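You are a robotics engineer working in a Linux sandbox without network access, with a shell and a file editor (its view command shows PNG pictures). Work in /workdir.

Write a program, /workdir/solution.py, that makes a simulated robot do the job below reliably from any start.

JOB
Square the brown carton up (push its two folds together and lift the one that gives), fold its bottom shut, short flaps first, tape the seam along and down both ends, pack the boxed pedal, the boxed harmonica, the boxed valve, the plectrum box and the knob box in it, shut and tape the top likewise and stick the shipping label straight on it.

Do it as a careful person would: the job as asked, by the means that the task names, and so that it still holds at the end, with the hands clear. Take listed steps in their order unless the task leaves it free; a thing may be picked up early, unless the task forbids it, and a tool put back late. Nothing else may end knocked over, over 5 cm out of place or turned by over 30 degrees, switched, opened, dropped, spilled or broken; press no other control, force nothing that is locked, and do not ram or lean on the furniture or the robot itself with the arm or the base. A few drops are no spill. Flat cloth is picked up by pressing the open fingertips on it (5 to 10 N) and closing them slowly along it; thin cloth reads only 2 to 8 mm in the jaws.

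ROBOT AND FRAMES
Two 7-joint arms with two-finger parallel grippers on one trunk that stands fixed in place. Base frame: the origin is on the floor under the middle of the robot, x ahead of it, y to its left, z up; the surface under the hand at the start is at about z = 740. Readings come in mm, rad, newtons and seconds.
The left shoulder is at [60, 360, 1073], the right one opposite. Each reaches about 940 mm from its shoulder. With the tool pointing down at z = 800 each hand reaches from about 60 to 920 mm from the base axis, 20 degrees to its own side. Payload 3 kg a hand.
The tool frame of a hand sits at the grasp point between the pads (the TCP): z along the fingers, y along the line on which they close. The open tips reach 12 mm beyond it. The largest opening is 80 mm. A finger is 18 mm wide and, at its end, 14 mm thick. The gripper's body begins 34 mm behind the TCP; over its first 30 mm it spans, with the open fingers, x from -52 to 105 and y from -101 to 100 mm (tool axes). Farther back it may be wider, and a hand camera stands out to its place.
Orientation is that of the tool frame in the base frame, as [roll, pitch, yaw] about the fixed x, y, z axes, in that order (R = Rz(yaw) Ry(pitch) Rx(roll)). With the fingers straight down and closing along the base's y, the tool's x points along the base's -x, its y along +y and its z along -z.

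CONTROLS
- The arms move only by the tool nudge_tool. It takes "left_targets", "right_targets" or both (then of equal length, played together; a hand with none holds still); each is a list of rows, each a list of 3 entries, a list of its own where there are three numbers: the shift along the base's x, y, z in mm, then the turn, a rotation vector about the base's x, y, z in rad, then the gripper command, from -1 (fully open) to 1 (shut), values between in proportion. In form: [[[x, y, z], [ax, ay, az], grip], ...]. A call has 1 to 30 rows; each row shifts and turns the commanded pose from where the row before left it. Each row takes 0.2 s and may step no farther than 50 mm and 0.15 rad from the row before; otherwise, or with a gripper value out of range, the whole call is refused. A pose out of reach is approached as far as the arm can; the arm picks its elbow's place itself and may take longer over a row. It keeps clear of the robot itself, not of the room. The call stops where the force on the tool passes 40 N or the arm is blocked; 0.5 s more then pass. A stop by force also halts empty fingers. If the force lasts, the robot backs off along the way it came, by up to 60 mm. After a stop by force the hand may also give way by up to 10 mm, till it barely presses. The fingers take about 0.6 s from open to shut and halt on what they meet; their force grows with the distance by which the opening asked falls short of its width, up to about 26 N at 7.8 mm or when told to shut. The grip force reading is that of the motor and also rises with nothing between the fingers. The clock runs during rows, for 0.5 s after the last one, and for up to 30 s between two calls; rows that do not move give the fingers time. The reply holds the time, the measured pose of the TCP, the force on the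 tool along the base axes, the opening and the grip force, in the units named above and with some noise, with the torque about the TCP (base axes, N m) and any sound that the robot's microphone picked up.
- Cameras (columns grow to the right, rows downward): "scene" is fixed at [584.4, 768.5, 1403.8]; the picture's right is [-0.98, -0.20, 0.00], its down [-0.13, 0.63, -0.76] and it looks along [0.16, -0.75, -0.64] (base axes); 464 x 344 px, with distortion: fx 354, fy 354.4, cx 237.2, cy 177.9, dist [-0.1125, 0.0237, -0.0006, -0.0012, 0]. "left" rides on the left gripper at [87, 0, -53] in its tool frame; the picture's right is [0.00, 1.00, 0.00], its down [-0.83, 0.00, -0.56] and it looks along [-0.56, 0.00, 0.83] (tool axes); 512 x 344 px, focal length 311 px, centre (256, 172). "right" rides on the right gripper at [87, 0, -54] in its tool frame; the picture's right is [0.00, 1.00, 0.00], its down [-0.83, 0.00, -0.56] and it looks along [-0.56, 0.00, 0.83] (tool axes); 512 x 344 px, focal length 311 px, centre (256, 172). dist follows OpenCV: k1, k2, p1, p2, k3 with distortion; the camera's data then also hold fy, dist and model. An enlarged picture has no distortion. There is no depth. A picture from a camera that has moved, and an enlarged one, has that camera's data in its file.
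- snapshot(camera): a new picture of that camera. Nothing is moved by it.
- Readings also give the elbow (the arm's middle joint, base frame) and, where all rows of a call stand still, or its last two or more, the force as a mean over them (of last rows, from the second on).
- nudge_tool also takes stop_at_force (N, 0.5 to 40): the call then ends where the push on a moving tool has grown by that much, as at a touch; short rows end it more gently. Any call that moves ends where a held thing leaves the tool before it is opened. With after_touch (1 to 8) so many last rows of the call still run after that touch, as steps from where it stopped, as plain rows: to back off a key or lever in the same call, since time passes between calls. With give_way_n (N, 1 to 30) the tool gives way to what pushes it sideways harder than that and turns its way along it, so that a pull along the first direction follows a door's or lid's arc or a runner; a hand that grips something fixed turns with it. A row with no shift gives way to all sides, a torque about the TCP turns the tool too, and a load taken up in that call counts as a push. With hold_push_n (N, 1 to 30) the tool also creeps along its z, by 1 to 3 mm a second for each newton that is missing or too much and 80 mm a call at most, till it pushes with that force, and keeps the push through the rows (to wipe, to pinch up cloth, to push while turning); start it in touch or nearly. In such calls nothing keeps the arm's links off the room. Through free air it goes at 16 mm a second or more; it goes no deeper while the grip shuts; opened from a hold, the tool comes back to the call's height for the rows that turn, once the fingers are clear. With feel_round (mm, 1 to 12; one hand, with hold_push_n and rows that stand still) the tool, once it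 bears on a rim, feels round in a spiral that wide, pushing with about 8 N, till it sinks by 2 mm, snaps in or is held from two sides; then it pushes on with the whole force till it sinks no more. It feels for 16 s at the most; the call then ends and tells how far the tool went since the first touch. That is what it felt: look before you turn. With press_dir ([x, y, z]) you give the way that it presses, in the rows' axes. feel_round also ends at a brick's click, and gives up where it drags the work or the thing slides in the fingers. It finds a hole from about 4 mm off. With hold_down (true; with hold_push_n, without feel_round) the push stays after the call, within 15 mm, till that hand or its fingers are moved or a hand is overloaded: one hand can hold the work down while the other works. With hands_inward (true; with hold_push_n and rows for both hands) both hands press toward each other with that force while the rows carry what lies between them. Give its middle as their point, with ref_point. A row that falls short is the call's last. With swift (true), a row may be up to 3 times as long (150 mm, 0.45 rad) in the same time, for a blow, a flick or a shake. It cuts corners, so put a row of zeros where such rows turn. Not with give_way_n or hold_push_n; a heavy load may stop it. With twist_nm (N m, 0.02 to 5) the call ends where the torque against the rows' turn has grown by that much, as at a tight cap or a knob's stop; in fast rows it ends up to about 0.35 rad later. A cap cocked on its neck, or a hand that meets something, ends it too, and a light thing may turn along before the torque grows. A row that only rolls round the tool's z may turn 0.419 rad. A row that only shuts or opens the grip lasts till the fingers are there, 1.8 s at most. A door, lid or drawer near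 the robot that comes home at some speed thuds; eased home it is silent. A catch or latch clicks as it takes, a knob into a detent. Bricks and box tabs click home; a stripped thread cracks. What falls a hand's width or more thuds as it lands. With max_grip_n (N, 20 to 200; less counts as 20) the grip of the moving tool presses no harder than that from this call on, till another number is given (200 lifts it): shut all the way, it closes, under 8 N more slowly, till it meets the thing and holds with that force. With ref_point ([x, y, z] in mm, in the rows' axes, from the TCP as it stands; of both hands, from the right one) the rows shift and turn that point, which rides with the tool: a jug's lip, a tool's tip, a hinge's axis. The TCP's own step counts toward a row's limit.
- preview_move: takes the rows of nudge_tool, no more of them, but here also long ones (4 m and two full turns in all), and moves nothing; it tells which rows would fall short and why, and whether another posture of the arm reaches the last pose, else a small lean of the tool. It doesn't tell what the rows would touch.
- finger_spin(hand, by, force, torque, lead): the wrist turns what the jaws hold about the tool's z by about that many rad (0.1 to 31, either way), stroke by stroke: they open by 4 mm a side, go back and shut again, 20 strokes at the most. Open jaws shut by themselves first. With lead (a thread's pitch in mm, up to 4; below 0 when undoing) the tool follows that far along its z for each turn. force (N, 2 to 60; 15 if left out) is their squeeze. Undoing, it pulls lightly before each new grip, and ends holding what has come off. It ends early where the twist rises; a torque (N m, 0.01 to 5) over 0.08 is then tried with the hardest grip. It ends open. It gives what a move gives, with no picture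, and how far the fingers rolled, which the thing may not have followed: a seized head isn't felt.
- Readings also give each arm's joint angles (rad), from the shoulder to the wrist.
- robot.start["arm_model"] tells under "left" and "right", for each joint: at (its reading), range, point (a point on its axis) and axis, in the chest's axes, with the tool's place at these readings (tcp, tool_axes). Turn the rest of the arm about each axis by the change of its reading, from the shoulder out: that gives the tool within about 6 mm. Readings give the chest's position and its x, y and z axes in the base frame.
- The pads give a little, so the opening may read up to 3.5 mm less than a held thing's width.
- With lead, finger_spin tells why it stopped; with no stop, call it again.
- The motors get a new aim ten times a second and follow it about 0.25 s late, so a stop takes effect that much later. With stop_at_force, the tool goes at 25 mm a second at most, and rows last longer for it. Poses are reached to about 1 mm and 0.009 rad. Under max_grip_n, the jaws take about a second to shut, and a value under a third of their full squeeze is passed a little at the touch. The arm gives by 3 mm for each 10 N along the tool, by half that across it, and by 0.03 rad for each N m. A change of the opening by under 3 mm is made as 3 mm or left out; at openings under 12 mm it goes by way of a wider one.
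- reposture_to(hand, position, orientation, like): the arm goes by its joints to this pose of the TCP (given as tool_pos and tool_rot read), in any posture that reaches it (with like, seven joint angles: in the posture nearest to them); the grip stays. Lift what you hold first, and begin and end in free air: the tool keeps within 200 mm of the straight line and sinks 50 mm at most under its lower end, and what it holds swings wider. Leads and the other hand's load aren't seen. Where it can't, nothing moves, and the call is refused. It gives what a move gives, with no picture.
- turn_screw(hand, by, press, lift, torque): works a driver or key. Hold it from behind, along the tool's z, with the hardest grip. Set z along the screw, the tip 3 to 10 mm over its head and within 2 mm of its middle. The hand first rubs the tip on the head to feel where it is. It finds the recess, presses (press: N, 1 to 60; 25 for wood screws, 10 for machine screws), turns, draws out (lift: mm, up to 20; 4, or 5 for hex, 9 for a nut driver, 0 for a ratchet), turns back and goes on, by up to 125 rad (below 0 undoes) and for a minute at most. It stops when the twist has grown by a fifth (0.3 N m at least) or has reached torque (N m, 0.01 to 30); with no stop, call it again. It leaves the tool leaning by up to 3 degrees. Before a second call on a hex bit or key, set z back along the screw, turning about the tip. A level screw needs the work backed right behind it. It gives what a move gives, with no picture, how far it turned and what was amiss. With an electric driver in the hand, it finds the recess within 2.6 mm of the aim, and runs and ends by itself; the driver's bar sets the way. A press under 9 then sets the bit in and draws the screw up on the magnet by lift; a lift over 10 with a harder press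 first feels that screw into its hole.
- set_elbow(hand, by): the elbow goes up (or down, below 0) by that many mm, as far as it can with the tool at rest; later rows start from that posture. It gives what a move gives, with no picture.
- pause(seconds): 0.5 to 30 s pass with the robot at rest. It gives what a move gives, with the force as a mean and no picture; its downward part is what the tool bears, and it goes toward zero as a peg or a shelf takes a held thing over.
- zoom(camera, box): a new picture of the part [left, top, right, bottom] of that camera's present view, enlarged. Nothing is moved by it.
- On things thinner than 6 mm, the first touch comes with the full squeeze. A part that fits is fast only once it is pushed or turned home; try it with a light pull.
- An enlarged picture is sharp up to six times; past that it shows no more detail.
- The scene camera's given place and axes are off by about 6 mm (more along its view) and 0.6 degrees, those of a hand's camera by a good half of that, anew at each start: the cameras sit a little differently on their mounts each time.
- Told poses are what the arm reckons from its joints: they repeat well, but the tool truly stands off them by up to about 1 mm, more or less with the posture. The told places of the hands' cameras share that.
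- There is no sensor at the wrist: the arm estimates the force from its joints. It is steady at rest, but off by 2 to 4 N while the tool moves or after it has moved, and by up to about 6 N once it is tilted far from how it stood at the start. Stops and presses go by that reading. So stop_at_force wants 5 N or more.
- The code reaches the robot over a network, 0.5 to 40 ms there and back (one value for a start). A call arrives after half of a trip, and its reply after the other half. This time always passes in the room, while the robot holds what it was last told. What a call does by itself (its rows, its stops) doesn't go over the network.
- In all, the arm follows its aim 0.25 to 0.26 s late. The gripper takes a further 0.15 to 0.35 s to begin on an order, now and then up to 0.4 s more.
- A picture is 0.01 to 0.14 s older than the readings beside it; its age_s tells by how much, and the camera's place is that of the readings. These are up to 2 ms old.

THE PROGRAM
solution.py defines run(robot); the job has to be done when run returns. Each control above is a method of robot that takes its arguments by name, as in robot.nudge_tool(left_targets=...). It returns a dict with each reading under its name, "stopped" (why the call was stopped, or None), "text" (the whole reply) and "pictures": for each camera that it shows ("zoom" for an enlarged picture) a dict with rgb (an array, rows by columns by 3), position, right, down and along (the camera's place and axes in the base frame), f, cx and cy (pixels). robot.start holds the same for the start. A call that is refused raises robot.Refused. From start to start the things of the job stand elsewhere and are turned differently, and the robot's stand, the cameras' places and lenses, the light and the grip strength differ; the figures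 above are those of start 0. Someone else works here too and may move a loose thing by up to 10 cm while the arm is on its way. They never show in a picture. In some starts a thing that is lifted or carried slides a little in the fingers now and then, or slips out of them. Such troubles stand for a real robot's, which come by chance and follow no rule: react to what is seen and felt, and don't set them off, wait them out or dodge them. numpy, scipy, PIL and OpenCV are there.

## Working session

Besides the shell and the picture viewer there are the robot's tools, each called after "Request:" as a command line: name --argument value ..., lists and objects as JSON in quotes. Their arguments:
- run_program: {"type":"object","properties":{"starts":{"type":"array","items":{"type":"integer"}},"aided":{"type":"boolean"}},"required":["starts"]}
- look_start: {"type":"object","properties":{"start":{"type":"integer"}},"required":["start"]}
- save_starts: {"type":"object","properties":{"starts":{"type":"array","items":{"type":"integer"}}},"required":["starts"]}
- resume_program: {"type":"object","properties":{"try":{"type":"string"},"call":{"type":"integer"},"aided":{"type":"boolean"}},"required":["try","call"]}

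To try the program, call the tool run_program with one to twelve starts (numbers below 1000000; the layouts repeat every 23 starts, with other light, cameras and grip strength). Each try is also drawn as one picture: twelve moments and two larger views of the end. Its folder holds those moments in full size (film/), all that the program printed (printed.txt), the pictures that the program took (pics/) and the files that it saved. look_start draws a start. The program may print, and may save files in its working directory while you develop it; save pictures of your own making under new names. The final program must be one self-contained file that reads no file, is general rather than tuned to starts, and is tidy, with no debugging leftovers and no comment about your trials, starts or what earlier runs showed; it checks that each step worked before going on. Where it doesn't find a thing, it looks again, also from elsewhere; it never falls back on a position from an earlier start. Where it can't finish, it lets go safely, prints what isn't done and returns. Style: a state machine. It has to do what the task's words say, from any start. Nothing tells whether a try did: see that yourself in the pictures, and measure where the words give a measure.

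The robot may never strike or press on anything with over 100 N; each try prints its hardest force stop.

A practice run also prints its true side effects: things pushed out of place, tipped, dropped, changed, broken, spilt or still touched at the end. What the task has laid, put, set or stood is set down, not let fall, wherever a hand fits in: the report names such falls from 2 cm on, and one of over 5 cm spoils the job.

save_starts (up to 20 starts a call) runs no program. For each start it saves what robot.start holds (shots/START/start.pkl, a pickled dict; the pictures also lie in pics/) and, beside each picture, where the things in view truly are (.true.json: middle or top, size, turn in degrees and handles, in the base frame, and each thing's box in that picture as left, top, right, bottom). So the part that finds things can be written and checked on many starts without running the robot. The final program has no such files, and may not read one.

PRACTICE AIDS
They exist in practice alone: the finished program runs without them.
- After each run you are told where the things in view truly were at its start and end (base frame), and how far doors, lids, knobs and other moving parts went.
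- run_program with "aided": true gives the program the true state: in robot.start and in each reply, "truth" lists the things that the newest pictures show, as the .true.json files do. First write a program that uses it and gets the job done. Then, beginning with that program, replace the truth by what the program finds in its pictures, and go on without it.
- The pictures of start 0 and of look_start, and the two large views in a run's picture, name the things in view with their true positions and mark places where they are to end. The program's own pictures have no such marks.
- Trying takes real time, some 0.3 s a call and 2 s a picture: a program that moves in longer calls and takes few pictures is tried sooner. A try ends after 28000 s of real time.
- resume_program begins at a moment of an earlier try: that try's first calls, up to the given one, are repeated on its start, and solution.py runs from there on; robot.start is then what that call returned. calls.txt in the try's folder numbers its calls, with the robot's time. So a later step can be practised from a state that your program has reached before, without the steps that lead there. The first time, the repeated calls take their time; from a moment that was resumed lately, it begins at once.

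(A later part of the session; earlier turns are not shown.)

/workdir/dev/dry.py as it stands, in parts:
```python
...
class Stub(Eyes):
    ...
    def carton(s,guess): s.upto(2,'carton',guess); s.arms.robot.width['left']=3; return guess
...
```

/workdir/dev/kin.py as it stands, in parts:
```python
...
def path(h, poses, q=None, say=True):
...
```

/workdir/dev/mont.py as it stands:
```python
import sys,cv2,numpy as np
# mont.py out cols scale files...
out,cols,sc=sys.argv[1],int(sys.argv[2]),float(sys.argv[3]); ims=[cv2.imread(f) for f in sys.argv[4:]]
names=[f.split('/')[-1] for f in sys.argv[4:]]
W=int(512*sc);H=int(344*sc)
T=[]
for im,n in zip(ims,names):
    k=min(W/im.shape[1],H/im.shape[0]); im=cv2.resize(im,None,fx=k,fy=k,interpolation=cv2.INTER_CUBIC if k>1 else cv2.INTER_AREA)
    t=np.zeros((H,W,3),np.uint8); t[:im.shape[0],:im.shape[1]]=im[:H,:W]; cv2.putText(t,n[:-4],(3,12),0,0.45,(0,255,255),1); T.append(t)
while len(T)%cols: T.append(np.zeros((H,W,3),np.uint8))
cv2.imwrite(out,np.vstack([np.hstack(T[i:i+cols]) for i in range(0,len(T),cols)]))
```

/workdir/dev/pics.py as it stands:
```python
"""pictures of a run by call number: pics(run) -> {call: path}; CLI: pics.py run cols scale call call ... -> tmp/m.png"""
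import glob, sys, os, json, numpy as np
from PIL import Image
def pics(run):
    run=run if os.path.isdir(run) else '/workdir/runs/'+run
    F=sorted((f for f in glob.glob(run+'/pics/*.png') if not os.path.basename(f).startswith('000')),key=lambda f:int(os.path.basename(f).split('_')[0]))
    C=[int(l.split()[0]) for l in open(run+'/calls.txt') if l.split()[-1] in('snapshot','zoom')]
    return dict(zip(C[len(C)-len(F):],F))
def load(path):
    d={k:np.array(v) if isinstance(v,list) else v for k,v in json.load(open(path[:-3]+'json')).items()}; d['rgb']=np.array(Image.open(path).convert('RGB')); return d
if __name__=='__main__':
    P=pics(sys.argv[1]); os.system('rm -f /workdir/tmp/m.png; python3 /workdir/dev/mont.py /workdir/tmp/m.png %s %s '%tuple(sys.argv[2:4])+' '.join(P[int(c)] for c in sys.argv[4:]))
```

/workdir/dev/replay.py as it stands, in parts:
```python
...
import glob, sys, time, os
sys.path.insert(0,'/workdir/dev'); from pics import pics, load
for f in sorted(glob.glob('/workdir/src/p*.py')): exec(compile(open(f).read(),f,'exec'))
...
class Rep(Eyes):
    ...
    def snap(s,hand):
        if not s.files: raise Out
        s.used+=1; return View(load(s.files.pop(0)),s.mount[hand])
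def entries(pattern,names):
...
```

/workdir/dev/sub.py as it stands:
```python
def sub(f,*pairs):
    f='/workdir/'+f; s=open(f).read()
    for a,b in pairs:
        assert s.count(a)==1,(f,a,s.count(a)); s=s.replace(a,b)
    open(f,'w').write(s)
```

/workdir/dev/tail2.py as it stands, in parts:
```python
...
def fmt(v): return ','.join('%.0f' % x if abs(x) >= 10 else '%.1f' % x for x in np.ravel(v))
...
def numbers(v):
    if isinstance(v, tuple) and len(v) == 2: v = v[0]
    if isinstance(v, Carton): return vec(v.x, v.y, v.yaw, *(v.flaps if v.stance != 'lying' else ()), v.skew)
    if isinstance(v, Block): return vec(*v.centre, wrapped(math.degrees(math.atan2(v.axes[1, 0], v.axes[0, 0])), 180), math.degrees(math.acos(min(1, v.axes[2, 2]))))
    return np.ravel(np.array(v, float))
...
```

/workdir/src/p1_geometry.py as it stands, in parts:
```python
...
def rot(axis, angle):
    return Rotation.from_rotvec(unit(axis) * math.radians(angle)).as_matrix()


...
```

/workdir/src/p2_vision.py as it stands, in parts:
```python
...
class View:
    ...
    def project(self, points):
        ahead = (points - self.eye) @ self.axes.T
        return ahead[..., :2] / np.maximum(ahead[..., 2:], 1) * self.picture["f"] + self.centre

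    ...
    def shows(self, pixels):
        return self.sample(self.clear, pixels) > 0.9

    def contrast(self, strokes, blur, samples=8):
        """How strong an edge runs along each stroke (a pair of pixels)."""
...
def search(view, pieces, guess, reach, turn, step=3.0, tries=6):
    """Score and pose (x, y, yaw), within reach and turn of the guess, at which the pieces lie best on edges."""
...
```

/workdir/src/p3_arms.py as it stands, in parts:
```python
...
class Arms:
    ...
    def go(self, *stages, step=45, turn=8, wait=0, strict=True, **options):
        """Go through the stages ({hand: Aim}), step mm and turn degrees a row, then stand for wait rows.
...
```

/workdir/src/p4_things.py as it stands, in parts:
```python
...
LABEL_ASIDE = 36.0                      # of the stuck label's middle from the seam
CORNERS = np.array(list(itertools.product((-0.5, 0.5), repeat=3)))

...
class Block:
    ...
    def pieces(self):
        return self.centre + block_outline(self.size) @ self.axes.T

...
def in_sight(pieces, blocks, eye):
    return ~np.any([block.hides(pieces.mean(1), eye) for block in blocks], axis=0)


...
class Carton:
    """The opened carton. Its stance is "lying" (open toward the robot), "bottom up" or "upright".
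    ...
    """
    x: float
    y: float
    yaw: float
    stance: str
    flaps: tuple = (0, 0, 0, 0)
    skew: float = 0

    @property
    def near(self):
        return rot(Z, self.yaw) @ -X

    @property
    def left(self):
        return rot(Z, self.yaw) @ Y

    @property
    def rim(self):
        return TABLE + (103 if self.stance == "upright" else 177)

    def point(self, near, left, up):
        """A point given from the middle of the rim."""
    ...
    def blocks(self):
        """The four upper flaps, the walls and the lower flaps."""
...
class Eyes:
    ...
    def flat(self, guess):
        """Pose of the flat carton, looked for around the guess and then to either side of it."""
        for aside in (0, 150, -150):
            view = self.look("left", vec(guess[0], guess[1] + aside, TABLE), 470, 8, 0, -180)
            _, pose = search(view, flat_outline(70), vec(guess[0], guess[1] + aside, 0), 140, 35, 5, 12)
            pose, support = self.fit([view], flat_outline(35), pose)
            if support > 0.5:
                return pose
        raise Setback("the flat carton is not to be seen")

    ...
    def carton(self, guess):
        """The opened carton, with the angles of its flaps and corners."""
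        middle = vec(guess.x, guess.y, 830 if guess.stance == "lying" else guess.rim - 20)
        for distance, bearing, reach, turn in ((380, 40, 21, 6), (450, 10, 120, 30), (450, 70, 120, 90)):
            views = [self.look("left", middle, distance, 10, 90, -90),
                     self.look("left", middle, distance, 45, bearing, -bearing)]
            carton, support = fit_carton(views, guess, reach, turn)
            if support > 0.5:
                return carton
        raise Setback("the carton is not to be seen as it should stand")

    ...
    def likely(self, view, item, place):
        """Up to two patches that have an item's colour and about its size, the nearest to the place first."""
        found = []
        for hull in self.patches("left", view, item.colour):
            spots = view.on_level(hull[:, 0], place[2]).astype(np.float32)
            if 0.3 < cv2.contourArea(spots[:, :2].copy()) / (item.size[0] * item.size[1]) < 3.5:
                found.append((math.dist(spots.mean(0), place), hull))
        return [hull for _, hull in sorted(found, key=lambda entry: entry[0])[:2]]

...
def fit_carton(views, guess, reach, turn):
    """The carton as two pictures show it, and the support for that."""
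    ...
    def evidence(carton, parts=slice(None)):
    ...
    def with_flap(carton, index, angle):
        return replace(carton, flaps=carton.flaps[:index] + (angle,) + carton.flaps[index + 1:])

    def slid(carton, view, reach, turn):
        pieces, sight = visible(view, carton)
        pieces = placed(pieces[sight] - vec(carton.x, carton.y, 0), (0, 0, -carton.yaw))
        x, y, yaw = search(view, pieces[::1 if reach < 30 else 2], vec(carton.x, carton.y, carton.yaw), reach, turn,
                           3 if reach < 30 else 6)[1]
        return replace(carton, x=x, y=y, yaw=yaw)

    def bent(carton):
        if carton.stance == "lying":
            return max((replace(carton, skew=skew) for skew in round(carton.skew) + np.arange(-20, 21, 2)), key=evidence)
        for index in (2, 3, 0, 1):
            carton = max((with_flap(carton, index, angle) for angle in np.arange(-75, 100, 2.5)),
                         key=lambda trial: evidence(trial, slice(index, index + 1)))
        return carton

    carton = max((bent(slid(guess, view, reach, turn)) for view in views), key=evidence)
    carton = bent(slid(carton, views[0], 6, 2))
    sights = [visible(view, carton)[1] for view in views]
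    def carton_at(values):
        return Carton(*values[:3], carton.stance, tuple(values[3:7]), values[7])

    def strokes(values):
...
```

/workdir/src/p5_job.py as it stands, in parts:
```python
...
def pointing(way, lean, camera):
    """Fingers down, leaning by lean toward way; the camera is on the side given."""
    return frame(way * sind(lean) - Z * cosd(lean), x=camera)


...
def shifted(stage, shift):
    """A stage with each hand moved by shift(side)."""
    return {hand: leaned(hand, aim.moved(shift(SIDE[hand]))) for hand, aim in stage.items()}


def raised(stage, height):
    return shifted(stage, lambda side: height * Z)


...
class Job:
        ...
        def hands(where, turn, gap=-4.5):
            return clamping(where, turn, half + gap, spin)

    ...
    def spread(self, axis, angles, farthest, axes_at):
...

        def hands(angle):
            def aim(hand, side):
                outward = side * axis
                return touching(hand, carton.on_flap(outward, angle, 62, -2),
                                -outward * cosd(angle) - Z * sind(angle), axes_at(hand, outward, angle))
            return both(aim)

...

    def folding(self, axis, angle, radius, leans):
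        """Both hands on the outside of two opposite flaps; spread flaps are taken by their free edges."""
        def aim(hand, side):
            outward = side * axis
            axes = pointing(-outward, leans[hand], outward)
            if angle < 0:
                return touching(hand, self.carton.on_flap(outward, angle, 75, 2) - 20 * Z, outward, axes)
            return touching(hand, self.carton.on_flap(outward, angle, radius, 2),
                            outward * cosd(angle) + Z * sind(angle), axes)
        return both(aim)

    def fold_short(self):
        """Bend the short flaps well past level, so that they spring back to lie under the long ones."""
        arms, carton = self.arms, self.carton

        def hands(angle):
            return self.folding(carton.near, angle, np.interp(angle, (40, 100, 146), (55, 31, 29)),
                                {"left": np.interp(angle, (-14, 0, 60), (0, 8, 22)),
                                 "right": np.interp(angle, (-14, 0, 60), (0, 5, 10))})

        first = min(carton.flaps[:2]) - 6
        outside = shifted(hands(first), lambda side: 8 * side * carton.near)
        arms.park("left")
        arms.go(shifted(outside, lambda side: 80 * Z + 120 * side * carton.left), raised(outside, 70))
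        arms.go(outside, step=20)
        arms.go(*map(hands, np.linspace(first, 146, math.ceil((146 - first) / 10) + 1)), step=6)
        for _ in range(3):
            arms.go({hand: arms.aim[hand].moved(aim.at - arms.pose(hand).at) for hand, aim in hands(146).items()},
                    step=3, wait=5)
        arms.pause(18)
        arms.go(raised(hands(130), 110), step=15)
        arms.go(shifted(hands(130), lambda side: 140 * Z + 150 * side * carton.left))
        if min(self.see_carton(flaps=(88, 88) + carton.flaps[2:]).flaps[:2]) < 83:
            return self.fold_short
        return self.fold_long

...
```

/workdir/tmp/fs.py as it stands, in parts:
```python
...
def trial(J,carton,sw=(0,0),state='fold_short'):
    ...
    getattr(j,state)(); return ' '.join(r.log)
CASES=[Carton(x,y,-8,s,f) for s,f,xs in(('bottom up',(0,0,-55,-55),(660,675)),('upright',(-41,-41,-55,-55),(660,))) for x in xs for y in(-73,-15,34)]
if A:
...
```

```bash
cd /workdir; python3 - <<'EOF'
exec(open('dev/sub.py').read())
sub('src/p5_job.py',
('''    def folding(self, axis, angle, radius, leans):
        """Both hands on the outside of two opposite flaps; spread flaps are taken by their free edges."""
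        def aim(hand, side):
            outward = side * axis
            axes = pointing(-outward, leans[hand], outward)
''','''    def folding(self, axis, angle, radius, leans, apart=0):
        """Both hands on the outside of two opposite flaps; spread flaps are taken by their free edges.

        The wrists lean away from the flaps by leans, and each toward its own side by apart.
        """
        def aim(hand, side):
            outward = side * axis
            axes = rot(self.carton.near, side * apart) @ pointing(-outward, leans[hand], outward)
'''),
('''        def hands(angle):
            return self.folding(carton.near, angle, np.interp(angle, (40, 100, 146), (55, 31, 29)),
                                {"left": np.interp(angle, (-14, 0, 60), (0, 8, 22)),
                                 "right": np.interp(angle, (-14, 0, 60), (0, 5, 10))})
''','''        def hands(angle):
            return self.folding(carton.near, angle, np.interp(angle, (40, 100, 146), (55, 31, 29)),
                                {"left": np.interp(angle, (-14, 0, 60), (0, 8, 22)),
                                 "right": np.interp(angle, (-14, 0, 60), (0, 5, 10))},
                                np.interp(angle, (70, 130), (14, 0)))
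'''),
('''        arms.go(shifted(outside, lambda side: 80 * Z + 120 * side * carton.left), raised(outside, 70))
''','''        over = carton.rim + 100 - outside["left"].at[2]
        arms.go(shifted(outside, lambda side: over * Z + 120 * side * carton.left), raised(outside, over))
'''),
('''        arms.go(raised(hands(130), 110), step=15)
        arms.go(shifted(hands(130), lambda side: 140 * Z + 150 * side * carton.left))
''','''        arms.go(raised(hands(130), 30), raised(hands(70), 55), step=15)
        arms.go(shifted(hands(70), lambda side: 100 * Z + 150 * side * carton.left))
'''))
EOF
python3 tmp/fs.py "[(0,0),(20,0),(0,10)]"
```

```text
(0, 0)
   660 -73 b 70bf . 43lf 46lf 46lf 46lf 41lf .
   660 -15 b . . 53lf 56lf 56lf 56lf 52lf .
   660 34 b . . 52wh 59wh 59wh 59wh 54wh .
   675 -73 b 63bf 70bf 38lf 41lf 41lf 41lf 36lf .
   675 -15 b 72bf . 49lf 52lf 52lf 52lf 48lf .
   675 34 b 74bf . 43wh 47wh 47wh 47wh 41wh .
   660 -73 u . . . 50lf 53wf 53wf 53wf 48lf .
   660 -15 u . . 74bf 58lf 61lf 61lf 61lf 56lf .
   660 34 u . . 74bf 52wh 59wh 59wh 59wh 53wh .
(20, 0)
   660 -73 b 70bf . 43lf 46lf 46lf 46lf 41lf .
   660 -15 b . . 53lf 56lf 56lf 56lf 52lf .
   660 34 b . . 52wh 59wh 59wh 59wh 53wh .
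   675 -73 b 63bf 70bf 38lf 41lf 41lf 41lf 36lf .
   675 -15 b 72bf . 49lf 52lf 52lf 52lf 48lf .
   675 34 b 74bf . 43wh 47wh 47wh 47wh 41wh .
   660 -73 u . . . 50lf 53wf 53wf 53wf 48lf .
   660 -15 u . . 74bf 58lf 61lf 61lf 61lf 57lf .
   660 34 u . . 74bf 52wh 59wh 59wh 59wh 53wh .
(0, 10)
   660 -73 b 58bf 66bf 23wf 26wf 26wf 26wf 22wf .
   660 -15 b 63bf 69bf 36lf 39lf 39lf 39lf 34lf .
   660 34 b 69bf 74bf 46lf 50lf 50lf 50lf 46lf .
   675 -73 b 51bf 59bf 20wf 23lf 23lf 23lf 19lf .
   675 -15 b 58bf 63bf 32lf 35lf 35lf 35lf 31lf .
   675 34 b 61bf 65bf 40wh 44wh 44wh 44wh 39wh .
   660 -73 u . . 71bf 29wf 33wf 33wf 33wf 28wf .
   660 -15 u . . 69bf 42lf 45lf 45lf 45lf 40lf .
   660 34 u . . 68bf 48lf 52lf 52lf 52lf 47lf .
```

```bash
cd /workdir; for s in 4 12 13; do grep fold_short runs/061_start$s/trace.txt | cut -c1-400 | sed 's/o0.0//g'; echo; done; python3 dev/dry.py $(seq 0 22) 2>&1 | grep -E "^==|fold_short" | cut -c1-150
```

```text
< truncated: earlier output is in /tmp/bash_jobs.1000/cb25f0b37806/stdout >
-418 1080] F[ 2 -2 -1] o80.0 q[-0.2 -0.3  0.   2.4  0.   1.1 -0.1] 
136 335s fold_short:412 nud l[ 521  -53 1050] F[0 0 0]  q[ 0.4  0.2  0.4  1.9 -0.2  1.   0.7] r[ 799  -90 1050] F[-1 -1 -1]  q[ 0.2  0.8  0.3  1.  -0.2  1.2 -2.6] 
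137 336s fold_short:413 nud l[521 -54 981] F[ 1  0 -1]  q[ 0.4  0.3  0.4  2.  -0.2  0.9  0.7] r[799 -90 981] F[ 2 -1  1]  q[ 0.2  0.9  0.3  1.  -0.2  1.2 -2.6] 
138 343s fold_short:414 nud l[573 -60 910] F[6 1 4]  q[ 0.5  0.4  0.2  2.  -0.6  0.4  1.1] r[746 -81 906] F[-5  1  5]  q[ 0.2  0.9  0.2  1.1 -0.1  1.3 -2.6] 
139 345s fold_short:416 nud l[570 -61 904] F[ 5 -1  4]  q[ 0.5  0.5  0.2  2.  -0.7  0.4  1.1] r[747 -85 903] F[-4  0  4]  q[ 0.2  0.9  0.2  1.1 -0.1  1.3 -2.6] 
140 346s fold_short:416 nud l[570 -60 904] F[4 0 3]  q[ 0.5  0.5  0.2  2.  -0.7  0.4  1.1] r[746 -84 903] F[-4 -1  3]  q[ 0.2  0.9  0.2  1.1 -0.1  1.3 -2.6] 
141 348s fold_short:416 nud l[571 -60 905] F[ 4 -2  2]  q[ 0.5  0.5  0.2  2.  -0.6  0.4  1.1] r[747 -84 904] F[-4 -1  3]  q[ 0.2  0.9  0.2  1.1 -0.1  1.3 -2.6] 
142 366s fold_short:418 pau l[571 -60 905] F[ 4 -2  2]  q[ 0.5  0.5  0.2  2.  -0.6  0.4  1.1] r[747 -84 904] F[-4 -1  3]  q[ 0.2  0.9  0.2  1.1 -0.1  1.3 -2.6] 
143 369s fold_short:419 nud l[ 576  -61 1022] F[ 0 -1  0]  q[ 0.5  0.3  0.3  1.9 -0.4  0.7  0.9] r[ 743  -82 1019] F[ 1  1 -2]  q[ 0.2  0.8  0.3  1.  -0.1  1.5 -2.6] 
144 370s fold_short:420 nud l[ 597   88 1052] F[0 0 0]  q[ 0.3  0.   0.2  2.2 -0.2  0.6  0.5] r[ 721 -231 1049] F[2 1 0]  q[-0.   0.5  0.2  1.4 -0.1  1.4 -2.8] 
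481 1066s fold_short:411 nud l[ 501  420 1080] F[2 1 1] o79.8 q[ 0.  -0.3 -0.2  2.4 -0.1  1.1 -0.1] 
482 1072s fold_short:412 nud l[477 -56 950] F[ 2  0 -1]  q[ 0.5  0.3  0.3  2.1 -0.1  0.8  0.7] r[ 841 -101  952] F[-2  1 -1]  q[ 0.3  0.9  0.1  1.1 -0.1  0.9 -2.7] 
483 1074s fold_short:413 nud l[477 -55 880] F[ 2  0 -1]  q[ 0.5  0.4  0.3  2.1 -0.2  0.7  0.8] r[ 841 -101  883] F[1 1 1]  q[ 0.3  1.   0.1  1.1 -0.1  0.8 -2.7] 
484 1076s fold_short:414 nud l[512 -60 900] F[1 1 1]  q[ 0.5  0.4  0.3  2.  -0.2  0.8  0.7] r[805 -96 904] F[ 1  0 -2]  q[ 0.3  1.   0.1  1.  -0.1  1.1 -2.6] 
485 1079s fold_short:414 nud l[494 -58 868] F[-2  3  4]  q[ 0.5  0.5  0.3  2.  -0.2  0.7  0.8] r[813 -98 877] F[ 4  2 11]  q[ 0.2  1.   0.2  0.9 -0.2  1.1 -2.6] 

128 313s fold_short:411 nud l[ 499  416 1078] F[0 0 0] o80.0 q[ 0.4 -0.4 -0.5  2.4 -0.2  1.1  0. ] 
129 315s fold_short:411 rep l[ 500  420 1080] F[-2  0  1] o80.0 q[-0.  -0.3 -0.1  2.4 -0.   1.1 -0.1] r[ 498 -419 1081] F[ 0  1 -1] o79.6 q[ 0.1 -0.3 -0.2  2.4 -0.1  1.1 -0.1] 
130 321s fold_short:412 nud l[ 535   -5 1048] F[0 0 0]  q[ 0.3  0.2  0.4  2.  -0.1  1.   0.6] r[ 806  -43 1051] F[ 0  0 -2]  q[ 0.4  0.8  0.1  1.1 -0.   1.  -2.6] 
131 322s fold_short:413 nud l[535  -4 978] F[ 0 -1  1]  q[ 0.3  0.2  0.3  2.  -0.2  0.8  0.6] r[806 -43 981] F[-2  0 -1]  q[ 0.4  0.9  0.1  1.1 -0.   1.  -2.6] 
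132 330s fold_short:414 nud l[586 -12 907] F[3 1 3]  q[ 1.1  0.4 -0.5  2.1 -0.   0.3  0.6] r[754 -34 905] F[-3  0  3]  q[ 0.3  0.9  0.2  1.1 -0.   1.2 -2.6] 
133 332s fold_short:416 nud l[583 -12 904] F[ 2 -1  3]  q[ 1.1  0.4 -0.5  2.1 -0.   0.3  0.6] r[757 -35 903] F[-5  2  4]  q[ 0.3  0.9  0.2  1.  -0.   1.2 -2.6] 
134 334s fold_short:416 nud l[584 -11 904] F[2 0 2]  q[ 1.1  0.4 -0.5  2.1 -0.   0.3  0.6] r[758 -36 903] F[-6  2  3]  q[ 0.3  0.9  0.2  1.  -0.   1.2 -2.6] 
135 336s fold_short:416 nud l[583 -12 904] F[3 0 3]  q[ 1.1  0.4 -0.5  2.1 -0.   0.3  0.6] r[758 -36 903] F[-6  2  3]  q[ 0.3  0.9  0.2  1.  -0.   1.2 -2.6] 
136 354s fold_short:418 pau l[583 -12 904] F[3 0 3]  q[ 1.1  0.4 -0.5  2.1 -0.   0.3  0.6] r[758 -36 903] F[-5  1  3]  q[ 0.3  0.9  0.2  1.  -0.   1.2 -2.6] 
137 356s fold_short:419 nud l[ 590  -12 1019] F[-1  1  0]  q[ 1.1  0.2 -0.5  2.  -0.1  0.6  0.6] r[ 749  -35 1019] F[ 0  1 -2]  q[ 0.3  0.8  0.2  1.  -0.   1.3 -2.6] 
138 358s fold_short:420 nud l[ 610  137 1049] F[ 0  2 -1]  q[ 1.   0.  -0.6  2.2 -0.2  0.5  0.4] r[ 730 -183 1048] F[-1  1 -2]  q[ 0.1  0.5  0.2  1.4 -0.   1.3 -2.8] 
Still running in the background as job /tmp/bash_jobs.1000/cb25f0b37806 (pid 8687).
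```

```bash
cd /workdir; kill -- -$(cat /tmp/bash_jobs.1000/cb25f0b37806/pid); cat > tmp/fs2.py <<'EOF'
import sys; sys.argv=sys.argv[:1]
exec(open('/workdir/tmp/fs.py').read())
import inspect,textwrap
src=open('/workdir/src/p5_job.py').read()
def variant(*pairs):
    s=src
    for a,b in pairs: assert a in s,a; s=s.replace(a,b)
    G=dict(globals()); exec(s,G); return G['Job']
C=[Carton(675,-73,-8,'bottom up',(0,0,-55,-55)),Carton(675,34,-8,'bottom up',(0,0,-55,-55))]
for ap,ll,rl in ((0,22,10),(4,22,10),(8,22,10),(4,18,10),(4,26,10),(4,22,15)):
    J=variant(('(70, 130), (14, 0)','(90, 146), (14, %d)'%ap),('(0, 8, 22)','(0, 8, %d)'%ll),('(0, 5, 10)','(0, 5, %d)'%rl))
    print(ap,ll,rl,' | '.join(trial(J,c) for c in C))
EOF
python3 tmp/fs2.py
```

```text
0 22 10 63bf 70bf 41lf 41lf 41lf 41lf 49lf . | 74bf . 46wh 46wh 46wh 46wh 51wh .
4 22 10 63bf 70bf 61lf 61lf 61lf 61lf 58bf . | 74bf . 59wh 59wh 59wh 59wh 59bf .
8 22 10 63bf 70bf 62bf . . . 58bf . | 74bf . 61bf 67bf 67bf 67bf 61bf .
4 18 10 63bf 70bf 52lf 52lf 52lf 52lf 56bf . | 74bf . 48wh 48wh 48wh 48wh 50wh .
4 26 10 63bf 70bf 65bf 69lf 69lf 69lf 59bf . | 74bf . 66bf 67bf 67bf 67bf 62bf .
4 22 15 63bf 70bf 67bf 67lf 67lf 67lf 61bf . | 74bf . 66bf 67bf 67bf 67bf 64bf .bash: kill: (-8687) - No such process
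```

```bash
cd /workdir; cat /tmp/bash_jobs.1000/cb25f0b37806/stdout | grep -E "^==|^    fold_short" | cut -c1-150 | head -60; python3 - <<'EOF'
exec(open('dev/sub.py').read())
sub('src/p5_job.py',('(70, 130), (14, 0)','(90, 146), (14, 2)'),('(0, 8, 22)','(0, 8, 25)'),('(0, 5, 10)','(0, 5, 14)'))
EOF
python3 tmp/fs.py "[(0,0)]"
```

```text
== 0 edge 560 calls 405 pics 83 t 1058 rep 9 flat [715. -30.   0.] align align -1,10 -15,10 14,10 -1,-12 -1,33 
    fold_short fold_short:424 hands 42 link6/forearm
== 1 edge 510 calls 406 pics 83 t 1060 rep 10 flat [665. -50.   0.] align align -1,10 -15,10 14,10 -1,-12 -1,33 
    fold_short fold_short:424 hands 42 link6/forearm
== 2 edge 510 calls 404 pics 83 t 1057 rep 8 flat [665. -63.   0.] align align -1,10 -15,10 14,10 -1,-12 -1,33 
== 3 edge 510 calls 417 pics 86 t 1081 rep 9 flat [665. -23.   0.] align align shift[-20.  16.   0.] -1,10 -15,10 14,10 -1,-12 -1,33 
== 4 edge 510 calls 416 pics 86 t 1084 rep 8 flat [665.  76.   0.] align align shift[ 0. 24.  0.] -1,10 -15,10 14,10 -1,-12 -1,33 
== 5 edge 510 calls 404 pics 83 t 1060 rep 8 flat [665. -15.   0.] align align -1,10 -15,10 14,10 -1,-12 -1,33 
== 6 edge 510 calls 395 pics 82 t 1043 rep 6 flat [670. -64.   1.] align -1,10 -15,10 14,10 -1,-12 -1,33 
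== 7 edge 510 calls 414 pics 84 t 1078 rep 8 flat [665. -71.   0.] align align shift[-8.  0.  0.] -1,10 -15,10 14,10 -1,-12 -1,33 
    fold_short fold_short:424 hands 40 link6/forearm
== 8 edge 560 calls 405 pics 83 t 1060 rep 9 flat [695. -17.   0.] align align -1,10 -15,10 14,10 -1,-12 -1,33 
== 9 edge 510 calls 405 pics 83 t 1063 rep 9 flat [665.  80.   0.] align align -1,10 -15,10 14,10 -1,-12 -1,33 
== 10 edge 510 calls 404 pics 83 t 1059 rep 8 flat [665. -26.   0.] align align -1,10 -15,10 14,10 -1,-12 -1,33 
    fold_short fold_short:424 hands 41 link6/forearm
== 11 edge 560 calls 404 pics 83 t 1062 rep 8 flat [715.  28.   0.] align align -1,10 -15,10 14,10 -1,-12 -1,33 
    fold_short fold_short:424 hands 41 link6/forearm
== 12 edge 510 calls 415 pics 86 t 1083 rep 7 flat [ 665. -128.    0.] align align shift[-20.   0.   0.] -1,10 -15,10 14,10 -1,-12 -1,33 
    fold_short fold_short:424 hands 37 link6/forearm
== 13 edge 560 calls 417 pics 86 t 1085 rep 9 flat [715. -68.   0.] align align shift[20. 28.  0.] -1,10 -15,10 14,10 -1,-12 -1,33 
    fold_short fold_short:424 hands 32 link6/forearm
== 14 edge 510 calls 404 pics 83 t 1063 rep 8 flat [665.  -6.   0.] align align -1,10 -15,10 14,10 -1,-12 -1,33 
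== 15 edge 510 calls 404 pics 83 t 1058 rep 8 flat [665. -20.   0.] align align -1,10 -15,10 14,10 -1,-12 -1,33 
== 16 edge 510 calls 404 pics 83 t 1060 rep 8 flat [ 655. -117.    0.] align align -1,10 -15,10 14,10 -1,-12 -1,33 
    fold_short fold_short:424 hands 34 wrist/forearm
== 17 edge 510 calls 404 pics 83 t 1057 rep 8 flat [665. -56.   0.] align align -1,10 -15,10 14,10 -1,-12 -1,33 
    fold_short fold_short:424 hands 41 link6/forearm
== 18 edge 510 calls 404 pics 83 t 1059 rep 8 flat [665. -15.   0.] align align -1,10 -15,10 14,10 -1,-12 -1,33 
== 19 edge 560 calls 404 pics 83 t 1062 rep 8 flat [715.  32.   0.] align align -1,10 -15,10 14,10 -1,-12 -1,33 
== 20 edge 510 calls 416 pics 86 t 1078 rep 8 flat [665. -68.   0.] align align shift[ 0. 20.  0.] -1,10 -15,10 14,10 -1,-12 -1,33 
== 21 edge 510 calls 404 pics 83 t 1061 rep 8 flat [ 665. -124.    0.] align align -1,10 -15,10 14,10 -1,-12 -1,33 
    fold_short fold_short:424 hands 26 wrist/forearm
== 22 edge 510 calls 416 pics 86 t 1080 rep 8 flat [665. -10.   0.] align align shift[-8.  4.  0.] -1,10 -15,10 14,10 -1,-12 -1,33 
(0, 0)
   660 -73 b 70bf . 66lf 66lf 66lf 66lf 67bf .
   660 -15 b . . . . . . 69bf .
   660 34 b . . 75bf . . . 70bf .
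   675 -73 b 63bf 70bf 62lf 62lf 62lf 62lf 62bf .
   675 -15 b 72bf . 70bf 74bf 74bf 74bf 64bf .
   675 34 b 74bf . 67bf 68bf 68bf 68bf 64bf .
   660 -73 u . . . 74lf 74lf 74lf 74lf . .
   660 -15 u . . . . . . . . .
   660 34 u . . . . . . . . .
```

```bash
cd /workdir; python3 dev/pics.py 061_start12 3 1 162 165 253 256 477 480 || grep -n snapshot runs/061_start12/calls.txt | awk '{print $1}' | tr '\n' ' '; time TOL=3 python3 dev/replay.py carton '061*'
```

```text
061_start0 74 carton lying 717,61,1.2,2.3 err -2.7,6.6,0.2,4.5  pics 2 1.5s
061_start12 74 carton lying 666,-35,1.8,1.5 err -2.2,4.4,-0.2,3.7  pics 4 4.6s
061_start12 162 carton bottom up 661,-79,-6.0,80,89,41,46,-0.9 err -1.6,0.1,-0.0,-11,0.3,0.7,-0.1,-1.5  pics 2 2.6s
061_start12 253 carton bottom up 661,-79,-5.5,97,27,29,60,-0.3 err -2.8,-0.8,-0.5,5.8,-64,-61,-30,-0.9  pics 4 5.5s
061_start12 276 carton bottom up 661,-79,-5.3,3.7,24,29,63,-0.4 err -2.4,-0.8,-0.3,-88,-66,-61,-27,-1.1  pics 4 5.7s
061_start12 304 carton upright 666,-77,-8.0,-0.3,0.7,-0.8,2.0,1.1 err 3.2,-2.4,0.0,-0.7,0.7,-1.1,1.1,1.1  pics 2 2.5s
061_start12 346 carton upright 662,-79,-7.3,-42,-41,-57,-54,1.7 err 3.1,-0.9,-0.3,-0.5,0.8,-0.2,0.8,-0.0  pics 2 2.6s
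061_start12 477 carton upright 662,-79,-7.3,-41,100,-57,-54,1.8 err 2.8,-0.8,-0.3,-0.1,141,-0.4,1.4,0.1  pics 2 2.5s
061_start13 74 carton lying 706,17,0.9,1.4 err -3.5,5.3,-0.1,3.6  pics 2 1.7s
061_start13 157 carton bottom up 677,-24,-6.3,89,88,46,43,-0.9 err -3.4,1.0,-0.3,-0.6,0.0,2.0,-1.7,-1.4  pics 2 3.4s
061_start13 259 carton bottom up FAIL   pics 6 17.0s
061_start13 289 carton bottom up FAIL   pics 6 14.5s
061_start19 74 carton lying 721,121,1.0,2.0 err 1.5,4.6,0.0,4.2  pics 2 1.0s
061_start4 75 carton lying 667,166,1.5,1.4 err -4.1,4.0,-0.5,3.6  pics 2 1.1s
real	2m47.884s
user	2m50.379s
sys	0m2.642s
```

View /workdir/tmp/m.png

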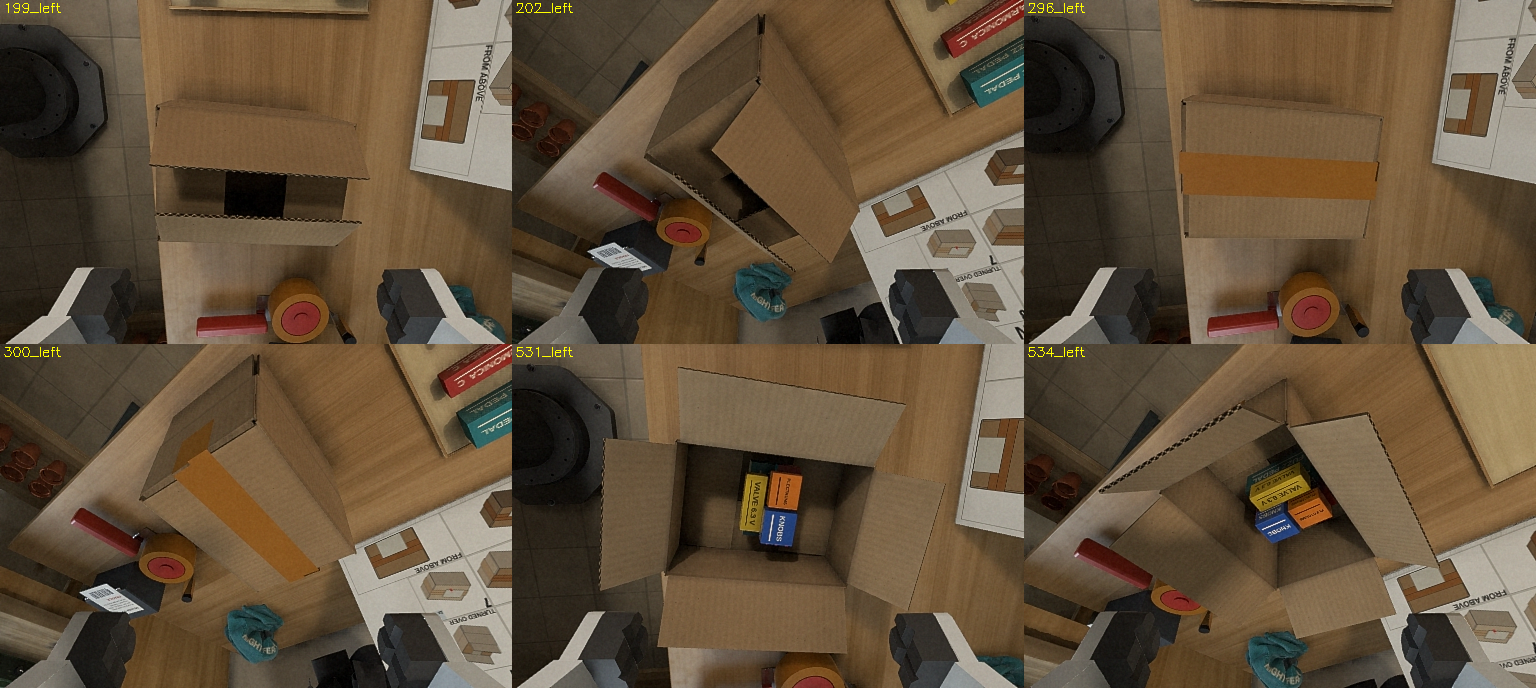

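```bash
cd /workdir; cat > tmp/cf.py <<'EOF'
import sys; sys.path.insert(0,'/workdir/dev'); from replay import *
import replay, pickle
# evidence profile of flaps at the true pose
for e,E in entries('061*',['carton']):
    t=e['truth']
    if t is None or t.stance=='lying': continue
    views=[E.snap('left'),E.snap('left')]; g=e['args'][0]
    if (e['run'][-2:],e['call']) not in (('12',162),('12',477),('12',253),('13',259),('13',157),('12',346),('12',145),('13',139)): continue
    c,sup=fit_carton(views,g,21,6); print(e['run'],e['call'],fmt(numbers(c)),'%.2f'%sup, 'true',fmt(numbers(t)))
    c=replace(c,flaps=t.flaps)
    for i in range(4):
      for cap in (9,0.06):
        out=[]
        for a in np.arange(-75,100,2.5):
            k=replace(c,flaps=c.flaps[:i]+(a,)+c.flaps[i+1:]); B=k.blocks(); P=B[i].pieces(); tot=0
            for v in views:
                s=v.project(P); ok=in_sight(P,B,v.eye)&v.shows(s).all(-1); tot+=np.log((np.minimum(v.contrast(s,1.2),cap)+.008)/.03)[ok].sum()
            out.append((tot,a))
        near=max(o for o in out if abs(o[1]-t.flaps[i])<4); far=max(o for o in out if abs(o[1]-t.flaps[i])>7)
        print('   ' if cap==9 else '',i,'cap',cap,'true %.1f@%.0f other %.1f@%.0f'%(*near,*far),end='' if cap==9 else '\n')
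EOF
python3 tmp/cf.py
```

```text
061_start12 162 661,-79,-6.0,80,89,41,46,-0.9 0.58 true 663,-79,-6.0,92,88,40,46,0.7
    0 cap 9 true 7.5@90 other 10.2@8 0 cap 0.06 true 2.8@90 other 6.7@8
    1 cap 9 true 18.7@88 other 13.1@28 1 cap 0.06 true 7.4@88 other 8.8@25
    2 cap 9 true 35.6@40 other 17.3@48 2 cap 0.06 true 15.2@40 other 7.9@48
    3 cap 9 true 40.8@48 other 28.7@78 3 cap 0.06 true 21.4@45 other 13.9@78
061_start12 253 667,-81,-5.3,1.9,30,30,-47,1.1 0.46 true 664,-79,-5.0,91,90,90,90,0.7
    0 cap 9 true 0.9@95 other 16.5@2 0 cap 0.06 true 0.4@95 other 7.7@2
    1 cap 9 true 5.9@90 other 9.6@30 1 cap 0.06 true 3.4@92 other 5.2@30
    2 cap 9 true -1.3@88 other 12.7@28 2 cap 0.06 true -2.5@88 other 5.8@28
    3 cap 9 true 7.8@92 other 24.3@-45 3 cap 0.06 true 2.1@92 other 14.2@-45
061_start12 346 662,-79,-7.3,-42,-41,-57,-54,1.7 0.78 true 659,-78,-7.0,-41,-41,-57,-55,1.7
    0 cap 9 true 56.5@-42 other 17.5@15 0 cap 0.06 true 29.2@-42 other 10.7@15
    1 cap 9 true 42.1@-40 other 23.8@-32 1 cap 0.06 true 25.4@-40 other 17.0@52
    2 cap 9 true 54.5@-58 other 23.4@-15 2 cap 0.06 true 22.3@-58 other 9.8@0
    3 cap 9 true 35.2@-55 other 31.2@-45 3 cap 0.06 true 18.5@-55 other 18.4@-45
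061_start12 477 662,-79,-7.3,-41,100,-57,-54,1.8 0.74 true 659,-78,-7.0,-41,-41,-56,-55,1.7
    0 cap 9 true 50.3@-42 other 33.2@85 0 cap 0.06 true 28.5@-42 other 16.4@82
    1 cap 9 true 37.9@-40 other 42.6@98 1 cap 0.06 true 22.5@-40 other 22.3@98
    2 cap 9 true 56.3@-58 other 25.9@-2 2 cap 0.06 true 22.4@-55 other 11.5@-2
    3 cap 9 true 35.5@-55 other 31.7@-45 3 cap 0.06 true 18.6@-55 other 19.0@-45
061_start13 157 677,-24,-6.3,89,88,46,43,-0.9 0.62 true 680,-25,-6.0,90,88,44,44,0.5
    0 cap 9 true 8.5@90 other 9.4@10 0 cap 0.06 true 4.3@88 other 5.3@10
    1 cap 9 true 17.8@90 other 13.7@25 1 cap 0.06 true 7.4@90 other 8.4@25
    2 cap 9 true 37.5@45 other 17.8@52 2 cap 0.06 true 15.7@42 other 8.1@52
    3 cap 9 true 48.7@42 other 24.7@78 3 cap 0.06 true 19.9@45 other 12.8@70
061_start13 259 678,-25,-6.2,8.2,24,34,-45,-1.5 0.42 true 681,-26,-6.0,90,90,90,90,-0.9
    0 cap 9 true 5.2@92 other 10.8@10 0 cap 0.06 true 4.0@92 other 5.2@8
    1 cap 9 true 4.0@90 other 17.0@25 1 cap 0.06 true 3.5@92 other 12.9@25
    2 cap 9 true 4.1@90 other 19.8@32 2 cap 0.06 true 2.7@90 other 5.9@32
    3 cap 9 true 7.7@92 other 26.0@70 3 cap 0.06 true 0.7@92 other 13.1@28
```

```bash
cd /workdir; python3 - <<'EOF'
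exec(open('dev/sub.py').read())
sub('src/p4_things.py',
('''        for index in (2, 3, 0, 1):
            carton = max((with_flap(carton, index, angle) for angle in np.arange(-75, 100, 2.5)),
                         key=lambda trial: evidence(trial, slice(index, index + 1)))
        return carton

    carton = max((bent(slid(guess, view, reach, turn)) for view in views), key=evidence)
''','''        for index in () if guess.shut else (2, 3, 0, 1):
            carton = max((with_flap(carton, index, angle) for angle in np.arange(-75, 100, 2.5)),
                         key=lambda trial: evidence(trial, slice(index, index + 1)) - surprise(trial))
        return carton

    def surprise(carton):
        return sum(2 * math.sqrt(max(0, abs(angle - expected) - 12)) for angle, expected in zip(carton.flaps, guess.flaps))

    carton = max((bent(slid(guess, view, reach, turn)) for view in views), key=lambda trial: evidence(trial) - surprise(trial))
'''),
('''        return Carton(*values[:3], carton.stance, tuple(values[3:7]), values[7])
''','''        return Carton(*values[:3], carton.stance, SHUT if guess.shut else tuple(values[3:7]), values[7])
'''),
('''    @property
    def rim(self):''','''    @property
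    def shut(self):
        return self.flaps == SHUT

    @property
    def rim(self):'''),
('''CORNERS = np.array''','''SHUT = (90, 90, 90, 90)                 # angles of the flaps under the tape
CORNERS = np.array'''))
EOF
cat > tmp/cf.py <<'EOF'
import sys; sys.path.insert(0,'/workdir/dev'); from replay import *
for e,E in entries('061_start1[23]',['carton']):
    t=e['truth']
    if t is None or t.stance=='lying': continue
    views=[E.snap('left'),E.snap('left')]; g=e['args'][0]
    if min(t.flaps)<35 and e['call'] not in (477,139): continue
    for gg in (g,replace(g,flaps=SHUT if not g.shut else (90,90,45,45)))+((replace(g,x=g.x+40,y=g.y-30),) if g.shut else ()):
        c,sup=fit_carton(views,gg,21,6); print(e['run'],e['call'],fmt(gg.flaps),'->',fmt(numbers(c)),'%.2f'%sup, 'true',fmt(numbers(t)))
EOF
python3 tmp/cf.py
```

```text
061_start12 162 90,90,52,52 -> 661,-79,-6.0,80,89,41,46,-0.9 0.58 true 663,-79,-6.0,92,88,40,46,0.7
061_start12 162 90,90,90,90 -> 663,-78,-6.7,90,90,90,90,-1.0 0.46 true 663,-79,-6.0,92,88,40,46,0.7
061_start12 253 90,90,90,90 -> 659,-79,-5.3,90,90,90,90,1.1 0.47 true 664,-79,-5.0,91,90,90,90,0.7
061_start12 253 90,90,45,45 -> 659,-79,-5.4,77,80,31,63,0.3 0.51 true 664,-79,-5.0,91,90,90,90,0.7
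061_start12 253 90,90,90,90 -> 695,-105,-4.9,90,90,90,90,-0.3 0.28 true 664,-79,-5.0,91,90,90,90,0.7
061_start12 276 91,90,90,90 -> 659,-79,-5.3,87,85,82,71,0.4 0.53 true 664,-79,-5.0,91,90,90,90,0.7
061_start12 276 90,90,90,90 -> 659,-79,-5.3,90,90,90,90,0.6 0.50 true 664,-79,-5.0,91,90,90,90,0.7
061_start12 477 -42,-41,-57,-54 -> 662,-79,-7.3,-42,-40,-57,-54,1.8 0.79 true 659,-78,-7.0,-41,-41,-56,-55,1.7
061_start12 477 90,90,90,90 -> 662,-79,-5.8,90,90,90,90,3.4 0.39 true 659,-78,-7.0,-41,-41,-56,-55,1.7
061_start13 157 90,90,52,52 -> 677,-24,-6.3,89,88,46,43,-0.9 0.62 true 680,-25,-6.0,90,88,44,44,0.5
061_start13 157 90,90,90,90 -> 677,-24,-6.3,90,90,90,90,-0.4 0.56 true 680,-25,-6.0,90,88,44,44,0.5
061_start13 259 90,90,90,90 -> 678,-25,-6.2,90,90,90,90,-1.8 0.48 true 681,-26,-6.0,90,90,90,90,-0.9
061_start13 259 90,90,45,45 -> 678,-25,-6.2,78,82,34,61,-1.7 0.50 true 681,-26,-6.0,90,90,90,90,-0.9
061_start13 259 90,90,90,90 -> 718,-30,-6.5,90,90,90,90,-1.5 0.34 true 681,-26,-6.0,90,90,90,90,-0.9
061_start13 289 90,90,90,90 -> 677,-25,-6.1,90,95,91,71,-1.1 0.53 true 681,-26,-6.0,90,90,90,90,-0.9
061_start13 289 90,90,90,90 -> 678,-25,-6.1,90,90,90,90,-1.8 0.51 true 681,-26,-6.0,90,90,90,90,-0.9
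```

```bash
cd /workdir; python3 - <<'EOF'
exec(open('dev/sub.py').read())
sub('src/p4_things.py',
('''        for distance, bearing, reach, turn in ((380, 40, 21, 6), (450, 10, 120, 30), (450, 70, 120, 90)):
''','''        found = []
        for distance, bearing, reach, turn in ((380, 40, 21, 6), (450, 10, 120, 30), (420, 70, 120, 90)):
'''),
('''            if support > 0.5:
                return carton
''','''            again = any(np.allclose(other, (carton.x, carton.y, 2 * carton.yaw), atol=5) for other in found)
            if support > (0.35 if again else 0.43 if guess.shut else 0.55):
                return carton
            found.append((carton.x, carton.y, 2 * carton.yaw))
'''))
import sys; sys.path.insert(0,'dev'); from pics import pics
import os,re
fs=[]
for s in (0,4,12,13,16,19):
    l=[l for l in open(f'runs/061_start{s}/vision.txt') if "'board'" in l[:20]][0]; c=int(re.search(r"'pics': \[\((\d+)",l).group(1)); fs.append(pics(f'061_start{s}')[c])
os.system('python3 dev/mont.py tmp/m.png 3 1 '+' '.join(fs))
EOF
python3 dev/replay.py board '061*'
```

```text
061_start0 16 board  766,296,-0.2 err 1.0,0.6,-0.2 562,441,-0.2 pics 1 2.1s
061_start12 16 board  716,223,0.4 err 6.2,-1.2,0.4 511,340,-0.1 pics 1 2.2s
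061_start13 16 board  788,252,7.1 err -1.5,-0.1,0.1 559,390,-0.0 pics 1 2.1s
061_start16 22 board  791,197,-2.3 err 35,-2.9,-0.3 669,338,0.1 pics 1 2.3s
061_start19 16 board  729,344,-9.1 err 1.2,-1.4,-0.1 560,491,0.2 pics 1 2.5s
061_start4 16 board  699,391,2.1 err 0.4,-0.8,0.1 510,541,-0.2 pics 1 3.0s
```

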